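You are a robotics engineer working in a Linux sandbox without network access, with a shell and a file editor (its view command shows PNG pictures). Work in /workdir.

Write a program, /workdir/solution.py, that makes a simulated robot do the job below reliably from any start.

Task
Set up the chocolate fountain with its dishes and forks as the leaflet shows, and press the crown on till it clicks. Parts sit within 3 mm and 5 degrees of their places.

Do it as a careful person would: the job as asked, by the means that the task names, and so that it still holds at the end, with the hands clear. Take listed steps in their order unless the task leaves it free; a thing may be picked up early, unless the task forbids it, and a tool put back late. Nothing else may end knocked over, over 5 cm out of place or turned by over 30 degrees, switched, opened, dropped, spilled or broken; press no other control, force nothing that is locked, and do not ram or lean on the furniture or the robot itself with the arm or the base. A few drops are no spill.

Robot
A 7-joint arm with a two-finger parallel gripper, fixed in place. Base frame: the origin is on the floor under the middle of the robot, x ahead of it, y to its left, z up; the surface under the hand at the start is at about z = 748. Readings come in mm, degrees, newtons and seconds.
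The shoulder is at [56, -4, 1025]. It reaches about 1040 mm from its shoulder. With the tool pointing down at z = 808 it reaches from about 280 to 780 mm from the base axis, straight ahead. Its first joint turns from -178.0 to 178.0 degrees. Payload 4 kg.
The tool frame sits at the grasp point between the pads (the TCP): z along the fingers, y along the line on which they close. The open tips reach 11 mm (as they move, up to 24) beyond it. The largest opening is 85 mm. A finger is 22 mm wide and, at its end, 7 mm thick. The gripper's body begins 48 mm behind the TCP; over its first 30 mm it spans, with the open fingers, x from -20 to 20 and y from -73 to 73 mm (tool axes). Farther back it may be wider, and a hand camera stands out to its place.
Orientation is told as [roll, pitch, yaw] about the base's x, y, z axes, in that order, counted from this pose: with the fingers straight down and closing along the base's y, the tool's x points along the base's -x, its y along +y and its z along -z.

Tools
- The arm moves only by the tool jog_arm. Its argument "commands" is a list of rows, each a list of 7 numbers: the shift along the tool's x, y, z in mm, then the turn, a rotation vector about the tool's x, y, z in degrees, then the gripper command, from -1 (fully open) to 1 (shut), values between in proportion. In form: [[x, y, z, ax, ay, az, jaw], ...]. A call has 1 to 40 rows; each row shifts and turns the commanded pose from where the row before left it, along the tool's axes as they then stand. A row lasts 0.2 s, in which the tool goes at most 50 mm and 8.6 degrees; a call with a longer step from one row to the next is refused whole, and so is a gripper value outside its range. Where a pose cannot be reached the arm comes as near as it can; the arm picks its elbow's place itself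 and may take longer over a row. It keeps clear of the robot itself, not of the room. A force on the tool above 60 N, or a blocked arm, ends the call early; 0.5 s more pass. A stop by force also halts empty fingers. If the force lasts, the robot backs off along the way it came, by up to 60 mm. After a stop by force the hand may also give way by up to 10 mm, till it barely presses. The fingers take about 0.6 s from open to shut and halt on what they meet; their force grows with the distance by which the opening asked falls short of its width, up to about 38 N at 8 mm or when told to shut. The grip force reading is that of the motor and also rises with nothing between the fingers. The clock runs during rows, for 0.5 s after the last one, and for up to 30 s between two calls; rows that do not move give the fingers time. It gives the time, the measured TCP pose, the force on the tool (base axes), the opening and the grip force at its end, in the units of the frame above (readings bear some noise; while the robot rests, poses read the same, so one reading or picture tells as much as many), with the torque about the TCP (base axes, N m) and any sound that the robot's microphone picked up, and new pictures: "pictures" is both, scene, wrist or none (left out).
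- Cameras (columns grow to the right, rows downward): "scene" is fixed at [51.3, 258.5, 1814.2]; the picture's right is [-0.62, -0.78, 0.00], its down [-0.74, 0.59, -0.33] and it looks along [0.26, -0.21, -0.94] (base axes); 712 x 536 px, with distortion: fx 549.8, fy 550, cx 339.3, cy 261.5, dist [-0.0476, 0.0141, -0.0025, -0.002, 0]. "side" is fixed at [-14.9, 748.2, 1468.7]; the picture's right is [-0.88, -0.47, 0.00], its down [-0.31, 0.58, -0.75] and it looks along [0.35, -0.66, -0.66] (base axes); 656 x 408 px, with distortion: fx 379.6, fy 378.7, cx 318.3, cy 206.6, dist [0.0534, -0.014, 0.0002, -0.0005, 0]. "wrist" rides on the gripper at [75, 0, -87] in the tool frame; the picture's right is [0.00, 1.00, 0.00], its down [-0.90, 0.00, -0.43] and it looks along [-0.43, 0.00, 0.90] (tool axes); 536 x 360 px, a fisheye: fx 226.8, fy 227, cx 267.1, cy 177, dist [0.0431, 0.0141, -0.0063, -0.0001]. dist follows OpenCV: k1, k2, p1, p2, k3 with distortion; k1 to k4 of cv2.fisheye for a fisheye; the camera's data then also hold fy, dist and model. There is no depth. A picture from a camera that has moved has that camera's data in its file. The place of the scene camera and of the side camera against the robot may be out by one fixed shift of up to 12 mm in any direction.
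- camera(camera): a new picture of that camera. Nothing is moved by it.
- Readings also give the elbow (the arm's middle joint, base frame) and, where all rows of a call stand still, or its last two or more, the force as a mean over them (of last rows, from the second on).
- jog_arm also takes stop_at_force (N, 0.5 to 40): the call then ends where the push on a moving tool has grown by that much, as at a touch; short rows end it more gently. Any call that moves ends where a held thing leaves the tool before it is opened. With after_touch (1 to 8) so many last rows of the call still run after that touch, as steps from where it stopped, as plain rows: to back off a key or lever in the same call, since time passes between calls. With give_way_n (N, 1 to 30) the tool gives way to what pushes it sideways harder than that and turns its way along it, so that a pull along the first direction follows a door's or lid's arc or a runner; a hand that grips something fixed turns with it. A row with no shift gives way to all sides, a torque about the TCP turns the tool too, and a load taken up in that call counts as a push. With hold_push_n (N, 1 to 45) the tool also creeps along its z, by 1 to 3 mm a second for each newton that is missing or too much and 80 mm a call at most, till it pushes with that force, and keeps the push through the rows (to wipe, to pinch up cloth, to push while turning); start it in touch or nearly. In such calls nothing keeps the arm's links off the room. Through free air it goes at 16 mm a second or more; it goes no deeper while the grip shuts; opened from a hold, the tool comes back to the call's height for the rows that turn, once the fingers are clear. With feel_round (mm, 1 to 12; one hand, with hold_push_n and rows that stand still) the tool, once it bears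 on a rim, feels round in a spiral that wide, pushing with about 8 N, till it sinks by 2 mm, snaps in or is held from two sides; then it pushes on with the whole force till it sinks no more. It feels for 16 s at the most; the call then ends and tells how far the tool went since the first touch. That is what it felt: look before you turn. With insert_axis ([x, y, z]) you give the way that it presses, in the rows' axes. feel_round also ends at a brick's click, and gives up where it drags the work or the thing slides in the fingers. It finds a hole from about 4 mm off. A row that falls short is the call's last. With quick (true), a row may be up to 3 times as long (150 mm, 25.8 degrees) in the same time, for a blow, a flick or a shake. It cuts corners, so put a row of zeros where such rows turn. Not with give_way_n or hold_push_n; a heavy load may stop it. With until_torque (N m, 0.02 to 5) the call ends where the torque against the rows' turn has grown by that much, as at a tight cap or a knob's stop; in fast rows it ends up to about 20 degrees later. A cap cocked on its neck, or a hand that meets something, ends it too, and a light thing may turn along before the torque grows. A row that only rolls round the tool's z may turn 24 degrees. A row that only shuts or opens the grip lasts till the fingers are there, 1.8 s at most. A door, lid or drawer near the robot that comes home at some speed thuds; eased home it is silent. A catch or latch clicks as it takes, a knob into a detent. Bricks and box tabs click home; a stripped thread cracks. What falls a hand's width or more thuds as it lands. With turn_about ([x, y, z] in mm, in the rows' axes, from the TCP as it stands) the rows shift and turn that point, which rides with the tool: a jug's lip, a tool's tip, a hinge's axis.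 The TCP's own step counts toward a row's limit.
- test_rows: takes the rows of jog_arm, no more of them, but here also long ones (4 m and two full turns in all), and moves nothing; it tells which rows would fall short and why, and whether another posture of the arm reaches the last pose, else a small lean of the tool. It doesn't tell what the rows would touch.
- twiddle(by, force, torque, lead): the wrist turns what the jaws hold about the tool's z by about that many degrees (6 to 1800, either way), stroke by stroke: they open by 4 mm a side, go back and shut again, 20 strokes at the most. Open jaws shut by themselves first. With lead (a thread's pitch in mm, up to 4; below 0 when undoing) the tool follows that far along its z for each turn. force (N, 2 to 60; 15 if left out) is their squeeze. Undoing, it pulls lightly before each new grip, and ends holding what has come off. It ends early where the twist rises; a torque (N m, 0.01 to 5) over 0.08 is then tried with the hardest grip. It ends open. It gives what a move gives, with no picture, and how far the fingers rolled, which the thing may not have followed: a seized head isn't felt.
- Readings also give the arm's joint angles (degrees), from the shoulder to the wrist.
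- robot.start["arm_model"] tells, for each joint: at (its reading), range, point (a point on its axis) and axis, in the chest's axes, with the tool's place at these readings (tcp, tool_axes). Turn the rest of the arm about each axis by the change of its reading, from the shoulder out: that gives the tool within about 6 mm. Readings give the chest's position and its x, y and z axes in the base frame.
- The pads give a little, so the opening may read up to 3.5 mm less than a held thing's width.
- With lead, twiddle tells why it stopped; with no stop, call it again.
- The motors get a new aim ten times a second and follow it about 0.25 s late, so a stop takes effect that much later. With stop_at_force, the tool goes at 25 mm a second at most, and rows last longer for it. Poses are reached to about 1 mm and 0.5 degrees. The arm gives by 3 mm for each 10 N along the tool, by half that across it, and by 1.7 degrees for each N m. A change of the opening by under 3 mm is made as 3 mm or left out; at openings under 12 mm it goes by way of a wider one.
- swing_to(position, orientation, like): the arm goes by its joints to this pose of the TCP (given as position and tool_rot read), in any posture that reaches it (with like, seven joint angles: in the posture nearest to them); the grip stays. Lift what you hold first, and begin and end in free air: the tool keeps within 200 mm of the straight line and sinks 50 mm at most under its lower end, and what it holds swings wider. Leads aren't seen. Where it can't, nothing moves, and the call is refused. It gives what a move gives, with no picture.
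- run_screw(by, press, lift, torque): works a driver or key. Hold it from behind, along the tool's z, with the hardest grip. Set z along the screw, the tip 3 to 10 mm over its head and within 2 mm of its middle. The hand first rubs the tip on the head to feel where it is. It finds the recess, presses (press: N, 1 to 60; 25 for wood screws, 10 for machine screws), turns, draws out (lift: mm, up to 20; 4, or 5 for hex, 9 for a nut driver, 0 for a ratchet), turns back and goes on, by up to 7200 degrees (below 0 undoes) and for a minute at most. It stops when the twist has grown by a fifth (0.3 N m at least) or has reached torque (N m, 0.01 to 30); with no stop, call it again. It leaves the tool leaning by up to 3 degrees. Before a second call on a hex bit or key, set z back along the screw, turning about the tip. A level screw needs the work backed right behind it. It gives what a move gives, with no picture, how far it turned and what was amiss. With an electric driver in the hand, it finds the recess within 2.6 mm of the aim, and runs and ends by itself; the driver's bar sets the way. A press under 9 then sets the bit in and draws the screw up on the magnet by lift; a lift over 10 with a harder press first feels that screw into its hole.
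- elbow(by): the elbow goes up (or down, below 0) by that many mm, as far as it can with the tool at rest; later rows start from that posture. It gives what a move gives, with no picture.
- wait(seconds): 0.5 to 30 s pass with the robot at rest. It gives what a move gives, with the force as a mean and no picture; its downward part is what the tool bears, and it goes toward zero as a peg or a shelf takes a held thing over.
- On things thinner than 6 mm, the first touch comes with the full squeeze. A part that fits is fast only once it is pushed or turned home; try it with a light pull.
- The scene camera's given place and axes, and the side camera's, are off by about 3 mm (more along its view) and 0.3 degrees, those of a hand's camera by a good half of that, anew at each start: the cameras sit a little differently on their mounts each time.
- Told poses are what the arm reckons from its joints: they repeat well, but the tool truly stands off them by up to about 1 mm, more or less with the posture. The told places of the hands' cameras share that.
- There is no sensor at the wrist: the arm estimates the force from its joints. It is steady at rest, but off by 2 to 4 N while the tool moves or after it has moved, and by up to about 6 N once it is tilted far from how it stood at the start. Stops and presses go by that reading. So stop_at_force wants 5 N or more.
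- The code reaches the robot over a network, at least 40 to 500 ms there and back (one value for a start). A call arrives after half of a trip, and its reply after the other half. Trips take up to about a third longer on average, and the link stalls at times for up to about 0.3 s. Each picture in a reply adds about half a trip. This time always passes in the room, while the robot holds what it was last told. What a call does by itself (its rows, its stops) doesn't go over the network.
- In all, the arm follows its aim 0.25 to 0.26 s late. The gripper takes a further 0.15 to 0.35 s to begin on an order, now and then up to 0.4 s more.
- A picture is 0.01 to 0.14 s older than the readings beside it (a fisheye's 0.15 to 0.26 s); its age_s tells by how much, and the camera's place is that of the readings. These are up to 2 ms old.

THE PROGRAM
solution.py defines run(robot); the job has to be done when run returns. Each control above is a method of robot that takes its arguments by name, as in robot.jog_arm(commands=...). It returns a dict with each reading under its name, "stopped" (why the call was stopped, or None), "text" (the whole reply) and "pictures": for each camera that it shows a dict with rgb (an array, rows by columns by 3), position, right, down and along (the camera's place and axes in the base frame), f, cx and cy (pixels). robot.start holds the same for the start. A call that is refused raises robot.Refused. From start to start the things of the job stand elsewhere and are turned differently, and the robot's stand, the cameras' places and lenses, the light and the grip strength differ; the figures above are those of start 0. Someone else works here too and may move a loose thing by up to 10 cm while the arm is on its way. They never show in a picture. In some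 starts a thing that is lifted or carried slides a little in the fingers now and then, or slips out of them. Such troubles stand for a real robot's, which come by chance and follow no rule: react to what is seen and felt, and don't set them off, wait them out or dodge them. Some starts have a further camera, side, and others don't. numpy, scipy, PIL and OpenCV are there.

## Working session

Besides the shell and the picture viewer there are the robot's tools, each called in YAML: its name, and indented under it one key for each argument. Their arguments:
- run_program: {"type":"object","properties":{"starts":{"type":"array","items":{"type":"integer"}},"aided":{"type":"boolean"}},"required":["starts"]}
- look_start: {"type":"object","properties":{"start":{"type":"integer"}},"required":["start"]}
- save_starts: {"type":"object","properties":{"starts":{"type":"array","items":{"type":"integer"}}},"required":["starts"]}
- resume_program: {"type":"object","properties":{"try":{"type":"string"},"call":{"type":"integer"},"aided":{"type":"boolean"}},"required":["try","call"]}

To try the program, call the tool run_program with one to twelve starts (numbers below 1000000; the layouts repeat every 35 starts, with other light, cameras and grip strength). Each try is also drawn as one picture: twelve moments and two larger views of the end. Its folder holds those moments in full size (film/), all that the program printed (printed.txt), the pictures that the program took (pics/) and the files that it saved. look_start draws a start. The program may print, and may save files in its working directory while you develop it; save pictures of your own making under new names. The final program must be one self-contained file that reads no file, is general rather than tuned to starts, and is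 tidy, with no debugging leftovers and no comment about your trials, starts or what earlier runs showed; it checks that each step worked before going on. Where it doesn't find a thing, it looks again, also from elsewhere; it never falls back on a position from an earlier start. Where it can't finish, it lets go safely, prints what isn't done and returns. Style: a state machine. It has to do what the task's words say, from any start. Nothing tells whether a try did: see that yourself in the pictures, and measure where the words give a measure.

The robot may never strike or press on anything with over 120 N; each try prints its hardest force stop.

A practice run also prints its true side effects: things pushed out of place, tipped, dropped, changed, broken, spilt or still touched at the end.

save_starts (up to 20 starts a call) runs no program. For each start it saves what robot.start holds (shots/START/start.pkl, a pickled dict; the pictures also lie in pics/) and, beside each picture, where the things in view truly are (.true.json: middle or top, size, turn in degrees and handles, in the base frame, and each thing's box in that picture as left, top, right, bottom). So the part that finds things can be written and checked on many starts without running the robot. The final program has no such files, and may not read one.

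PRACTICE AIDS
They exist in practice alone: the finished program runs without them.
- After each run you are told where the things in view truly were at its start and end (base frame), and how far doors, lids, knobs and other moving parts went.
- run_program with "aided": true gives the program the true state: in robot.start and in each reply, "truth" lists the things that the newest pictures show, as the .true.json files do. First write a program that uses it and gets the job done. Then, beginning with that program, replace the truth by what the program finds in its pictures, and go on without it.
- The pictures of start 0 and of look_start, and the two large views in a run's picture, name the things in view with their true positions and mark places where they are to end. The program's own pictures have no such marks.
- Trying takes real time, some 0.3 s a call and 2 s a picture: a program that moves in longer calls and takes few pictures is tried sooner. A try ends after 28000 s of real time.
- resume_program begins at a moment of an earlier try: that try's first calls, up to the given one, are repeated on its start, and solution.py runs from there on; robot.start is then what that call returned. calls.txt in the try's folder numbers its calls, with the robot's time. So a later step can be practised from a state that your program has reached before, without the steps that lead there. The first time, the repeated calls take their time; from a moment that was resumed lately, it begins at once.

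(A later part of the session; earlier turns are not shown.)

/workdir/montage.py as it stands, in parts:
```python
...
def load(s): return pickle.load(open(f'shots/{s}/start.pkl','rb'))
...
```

View /workdir/v/a.png

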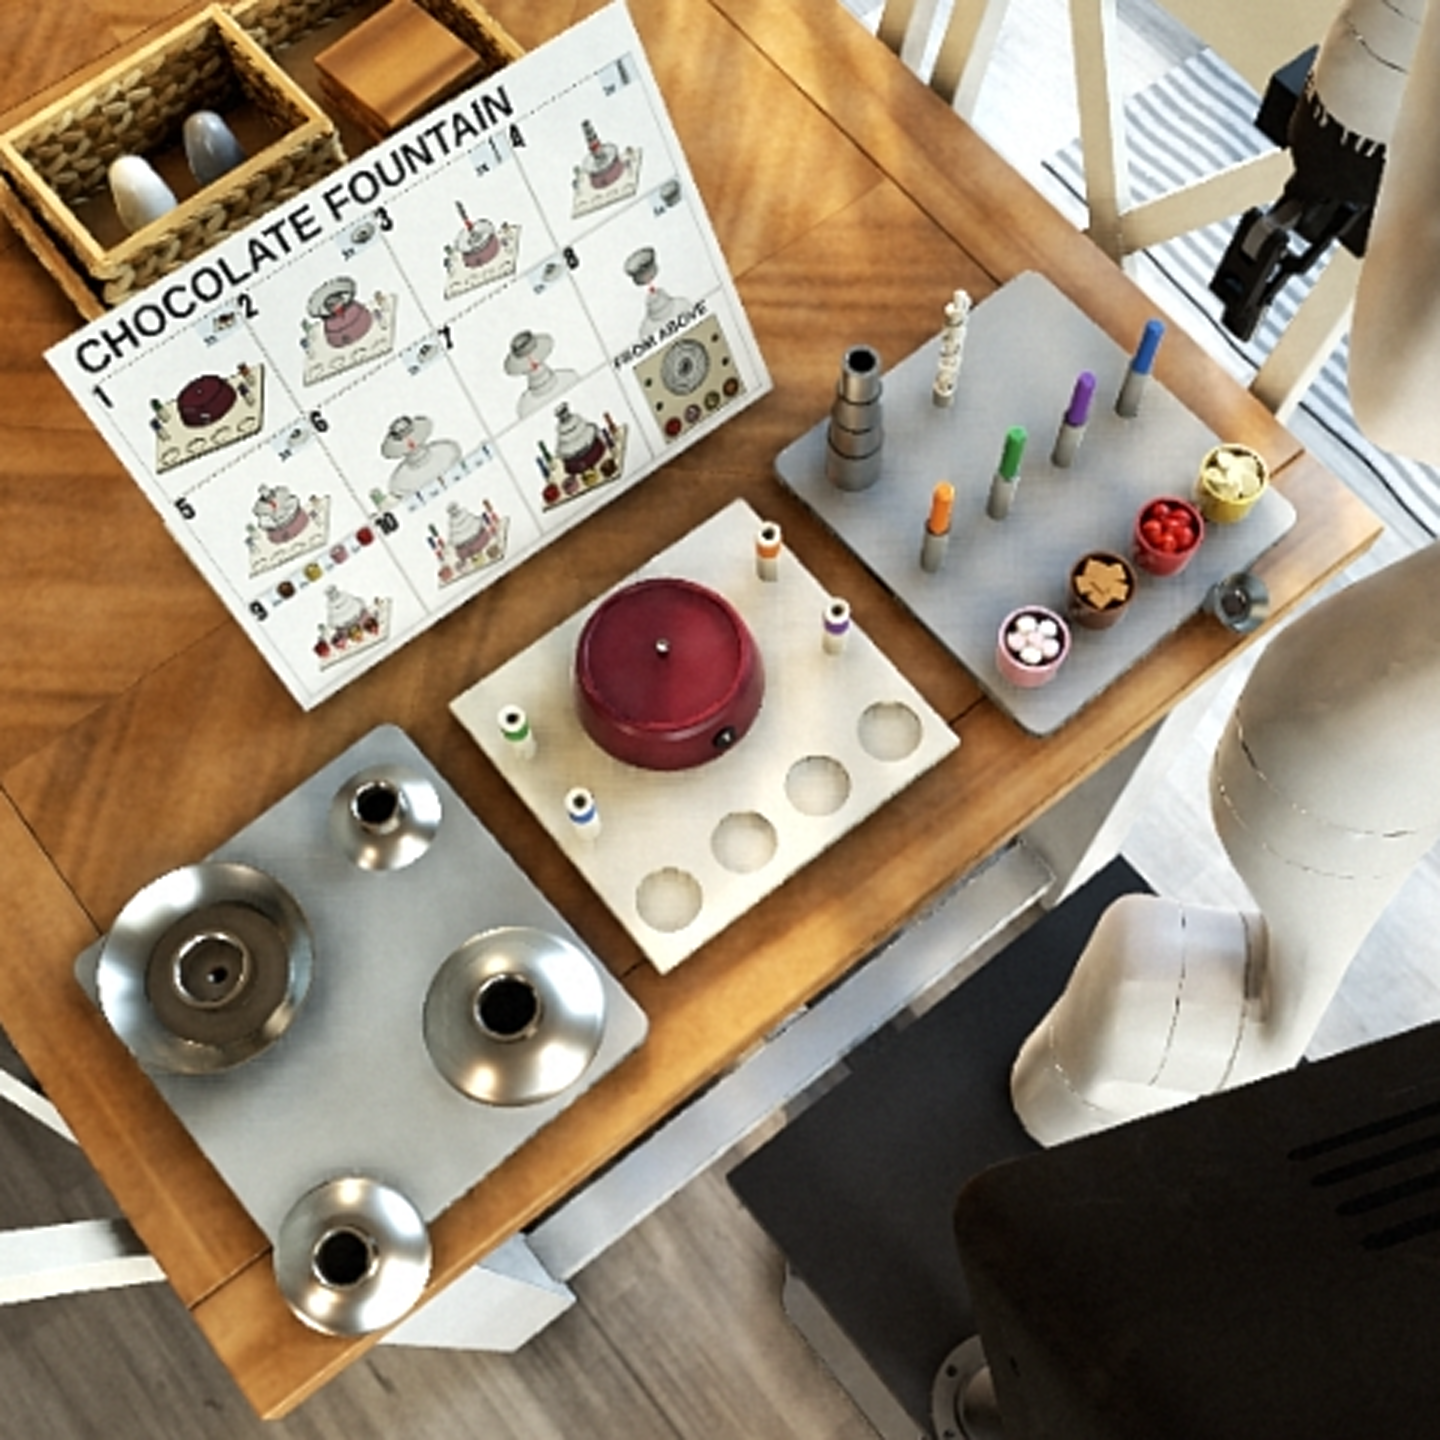

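View /workdir/v/m0.jpg

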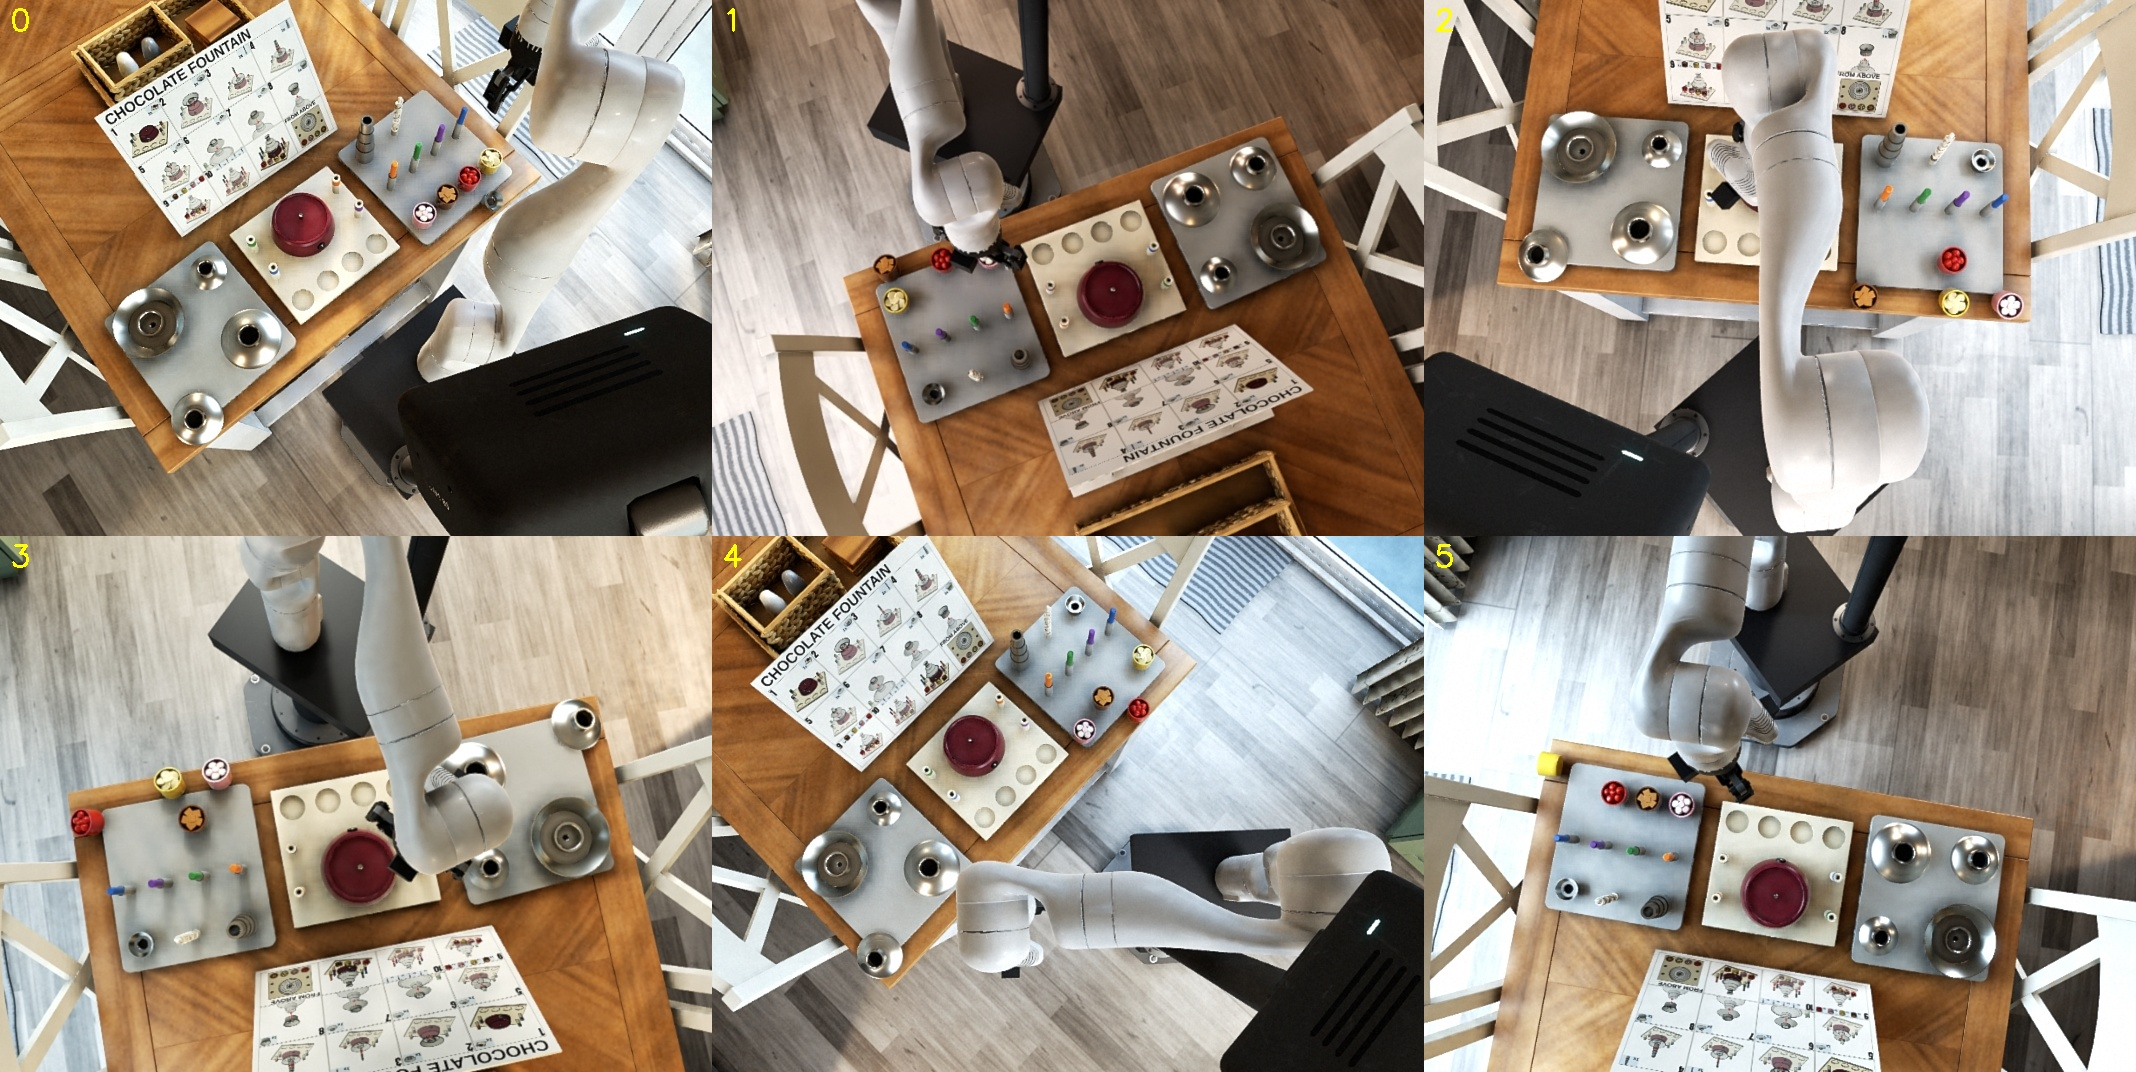

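View /workdir/v/m6.jpg

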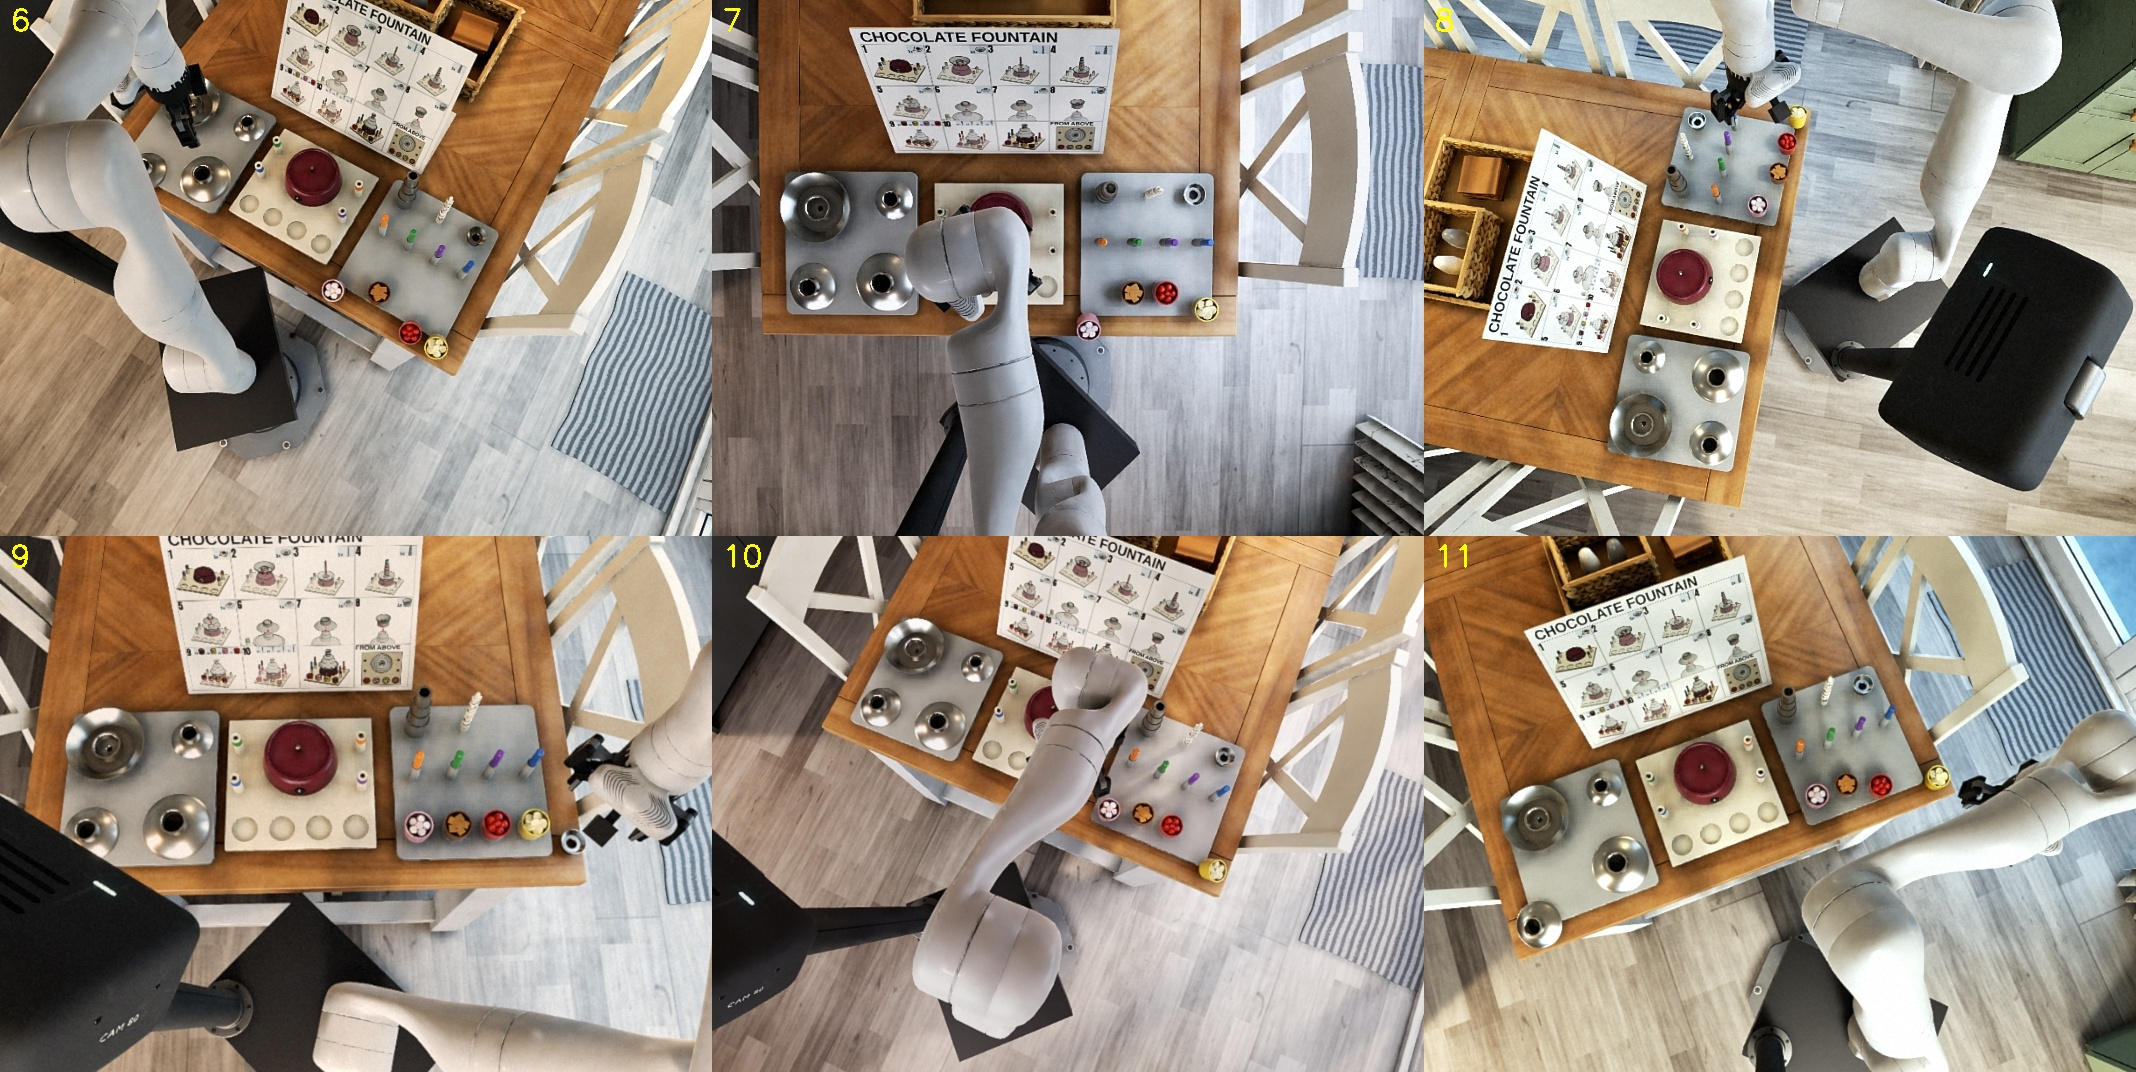

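View /workdir/v/m12.jpg

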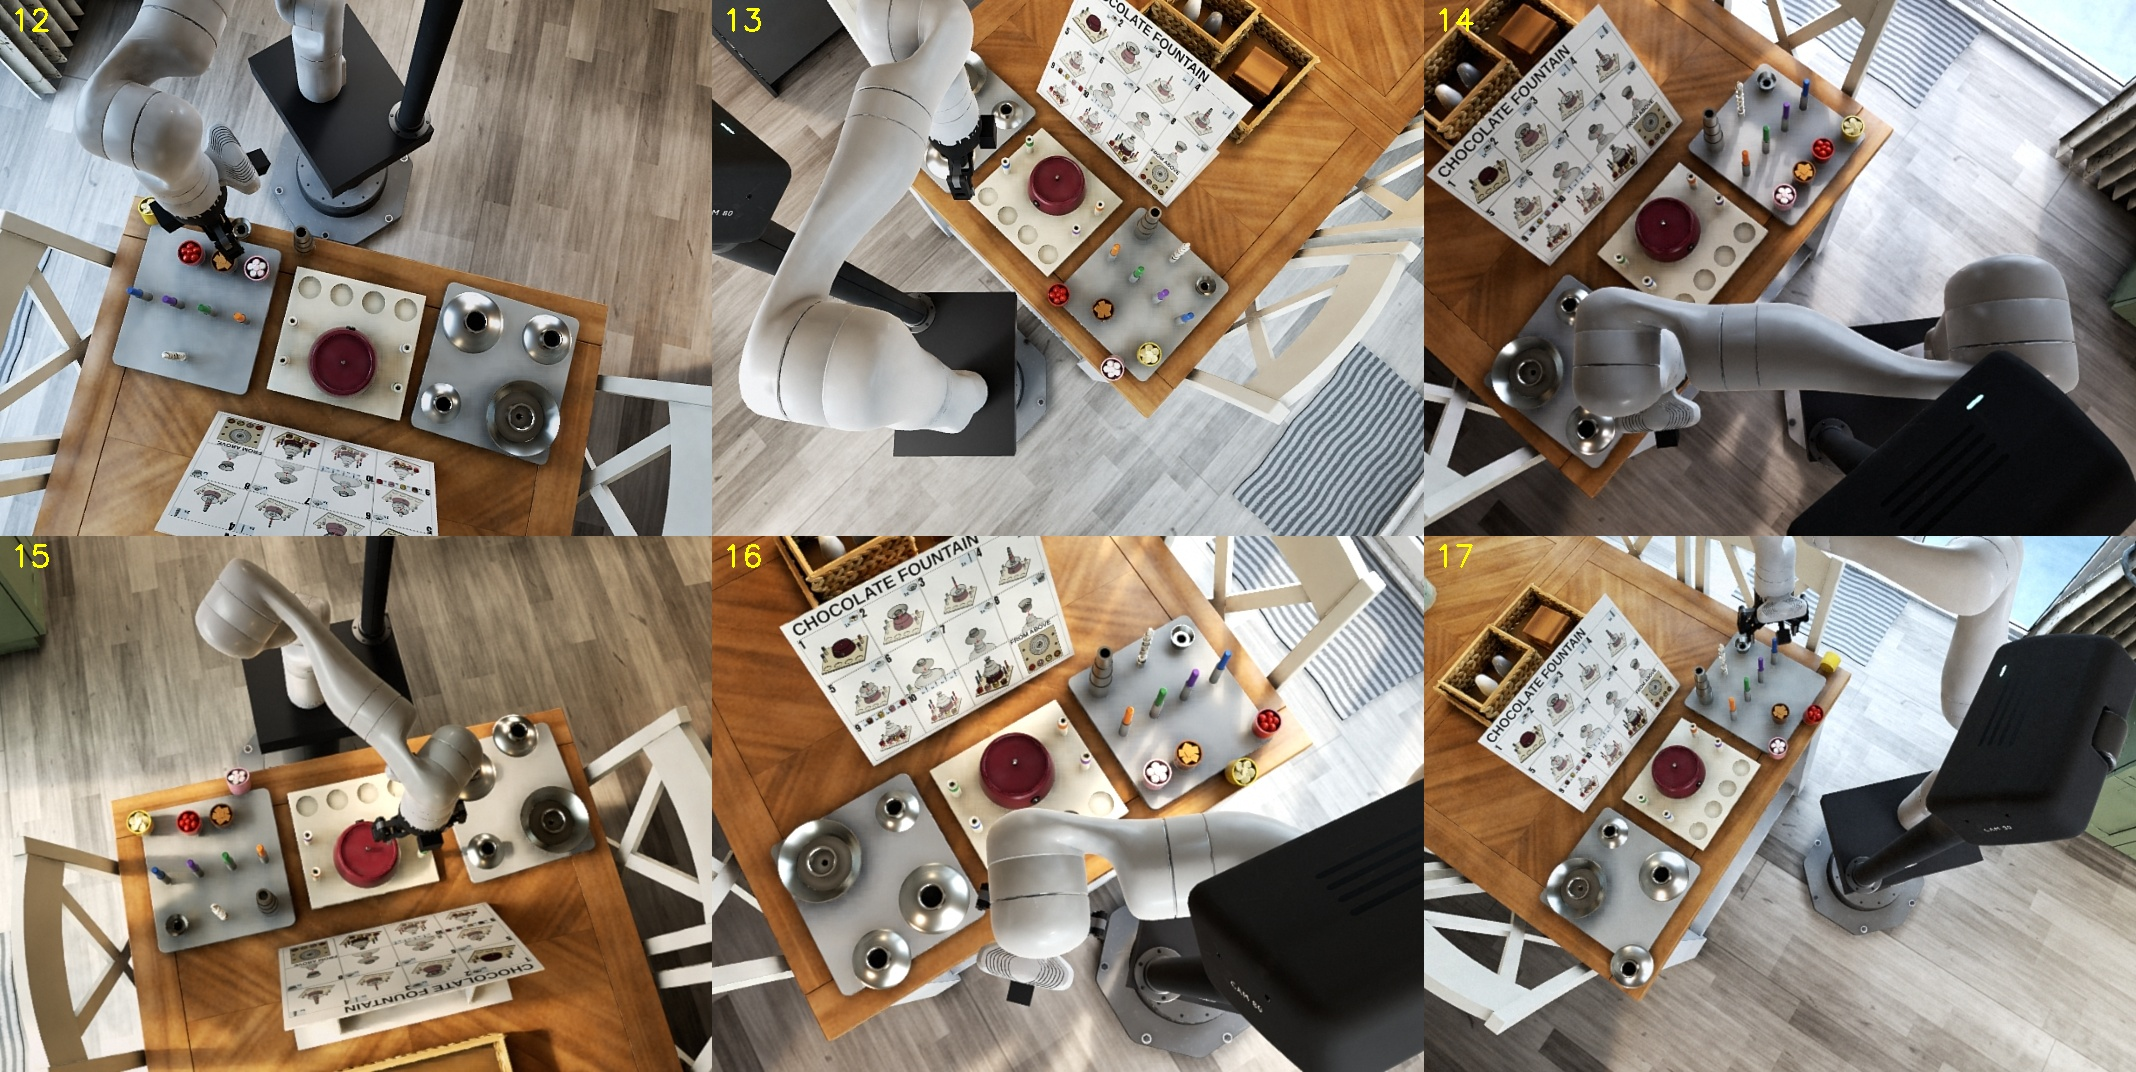

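```bash
cd /workdir; cat > truth.py <<'E'
import json,glob,numpy as np
def truth(s):
    T={}
    for f in glob.glob(f'shots/{s}/pics/*.true.json'):
        for t in json.load(open(f))['things']: T[t['name']]=t
    return T
if __name__=='__main__':
  names=None
  for s in range(35):
    T=truth(s)
    b=T['chocolate fountain base']; a=np.radians(b['yaw']+90); R=np.array([[np.cos(a),np.sin(a)],[-np.sin(a),np.cos(a)]])
    out=f"{s} base {b['centre']} yaw {b['yaw']+90} n={len(T)} |"
    for n,t in sorted(T.items()):
        p=R@(np.array(t['centre'][:2])-b['centre'][:2])
        if t['tilt']>0 or t['foot_top_z'][0]-b['foot_top_z'][0]<10 and t is not b: out+=f" {n.replace('fountain ','')}({p[0]:.0f},{p[1]:.0f},z{t['foot_top_z'][0]-b['foot_top_z'][0]:.0f},t{t['tilt']})"
    print(out)
E
python3 truth.py
```

```text
0 base [412.0, 38.0, 786.0] yaw 0.0 n=16 | crown(-167,-348,z-3,t24) middle tier(-146,392,z2,t8)
1 base [264.0, 460.0, 786.0] yaw 45.0 n=16 | fudge dish(-166,-397,z-3,t19)
2 base [335.0, 389.0, 786.0] yaw 45.0 n=16 | banana dish(-167,-339,z-1,t19) fudge dish(-166,-179,z-4,t20) marshmallow dish(-165,-436,z-3,t21) middle tier(-135,411,z-3,t11)
3 base [335.0, 318.0, 786.0] yaw 45.0 n=16 | banana dish(-166,-299,z-2,t19) marshmallow dish(-168,-214,z-3,t19) middle tier(-141,442,z-2,t9) strawberry dish(-125,-453,z-3,t22)
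4 base [335.0, 530.0, 786.0] yaw 45.0 n=16 | middle tier(-129,457,z-3,t9) strawberry dish(-167,-304,z0,t0)
5 base [370.0, 495.0, 786.0] yaw 45.0 n=16 | banana dish(-134,-478,z-7,t87)
6 base [300.0, 354.0, 786.0] yaw 45.0 n=16 | banana dish(-162,-424,z-2,t25) marshmallow dish(-165,-176,z-5,t21) strawberry dish(-161,-362,z-2,t25)
7 base [264.0, 389.0, 786.0] yaw 45.0 n=16 | marshmallow dish(-165,-181,z-5,t21)
8 base [300.0, 354.0, 786.0] yaw 45.0 n=16 | banana dish(-156,-450,z-5,t21)
9 base [300.0, 354.0, 786.0] yaw 45.0 n=16 | crown(-124,-470,z0,t0)
10 base [335.0, 460.0, 786.0] yaw 45.0 n=16 | banana dish(-144,-451,z-6,t25)
11 base [371.0, 495.0, 786.0] yaw 45.0 n=16 | banana dish(-148,-458,z0,t0) middle tier(-138,429,z-2,t9)
12 base [300.0, 495.0, 786.0] yaw 45.0 n=16 | banana dish(-162,-435,z-5,t25) crown(-168,-257,z0,t0) tower(-164,-124,z0,t0)
13 base [229.0, 424.0, 786.0] yaw 45.0 n=16 | marshmallow dish(-165,-364,z-3,t21) middle tier(-125,421,z-3,t10)
14 base [370.0, 424.0, 786.0] yaw 45.0 n=16 |
15 base [412.0, 38.0, 786.0] yaw 0.0 n=16 | marshmallow dish(-164,-222,z-2,t21)
16 base [194.0, 460.0, 786.0] yaw 45.0 n=16 | banana dish(-168,-333,z-4,t19)
17 base [264.0, 530.0, 786.0] yaw 45.0 n=16 | banana dish(-126,-477,z-7,t87) middle tier(-136,438,z-2,t9) strawberry dish(-166,-313,z-3,t19)
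18 base [229.0, 495.0, 786.0] yaw 45.0 n=16 | banana dish(-165,-310,z-3,t21)
19 base [300.0, 424.0, 786.0] yaw 45.0 n=16 | banana dish(-164,-429,z-5,t23)
20 base [412.0, 38.0, 786.0] yaw 0.0 n=16 | crown(-162,-372,z-4,t25) marshmallow dish(-165,-286,z-3,t21)
21 base [300.0, 354.0, 786.0] yaw 45.0 n=16 |
22 base [229.0, 424.0, 786.0] yaw 45.0 n=16 | banana dish(-168,-299,z0,t0)
23 base [264.0, 460.0, 786.0] yaw 45.0 n=16 | banana dish(-148,-453,z-5,t24)
24 base [335.0, 460.0, 786.0] yaw 45.0 n=16 | fudge dish(-167,-342,z-2,t19)
25 base [300.0, 495.0, 786.0] yaw 45.0 n=16 | banana dish(-167,-354,z-4,t19) middle tier(-136,405,z10,t2)
26 base [370.0, 354.0, 786.0] yaw 45.0 n=16 | middle tier(-141,432,z-1,t9)
27 base [335.0, 530.0, 786.0] yaw 45.0 n=16 | fudge dish(-148,-467,z0,t0) middle tier(-146,431,z0,t9)
28 base [335.0, 389.0, 786.0] yaw 45.0 n=16 | strawberry dish(-167,-327,z-2,t19)
29 base [264.0, 530.0, 786.0] yaw 45.0 n=16 | fudge dish(-161,-453,z0,t0) marshmallow dish(-159,-224,z-4,t26) strawberry dish(-163,-350,z-2,t21)
30 base [229.0, 424.0, 786.0] yaw 45.0 n=16 | banana dish(-165,-428,z-3,t21)
31 base [194.0, 460.0, 786.0] yaw 45.0 n=16 | banana dish(-119,-453,z-4,t23) tower(-169,-292,z0,t0) fudge dish(-164,-38,z0,t0) middle tier(-127,412,z-4,t11)
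32 base [300.0, 424.0, 786.0] yaw 45.0 n=16 | banana dish(-160,-399,z-3,t26) fudge dish(-141,-466,z0,t0)
33 base [264.0, 530.0, 786.0] yaw 45.0 n=16 | banana dish(-170,-433,z-5,t24) fudge dish(-172,-301,z-2,t23)
34 base [371.0, 424.0, 786.0] yaw 45.0 n=16 | banana dish(-117,-458,z0,t0)
```

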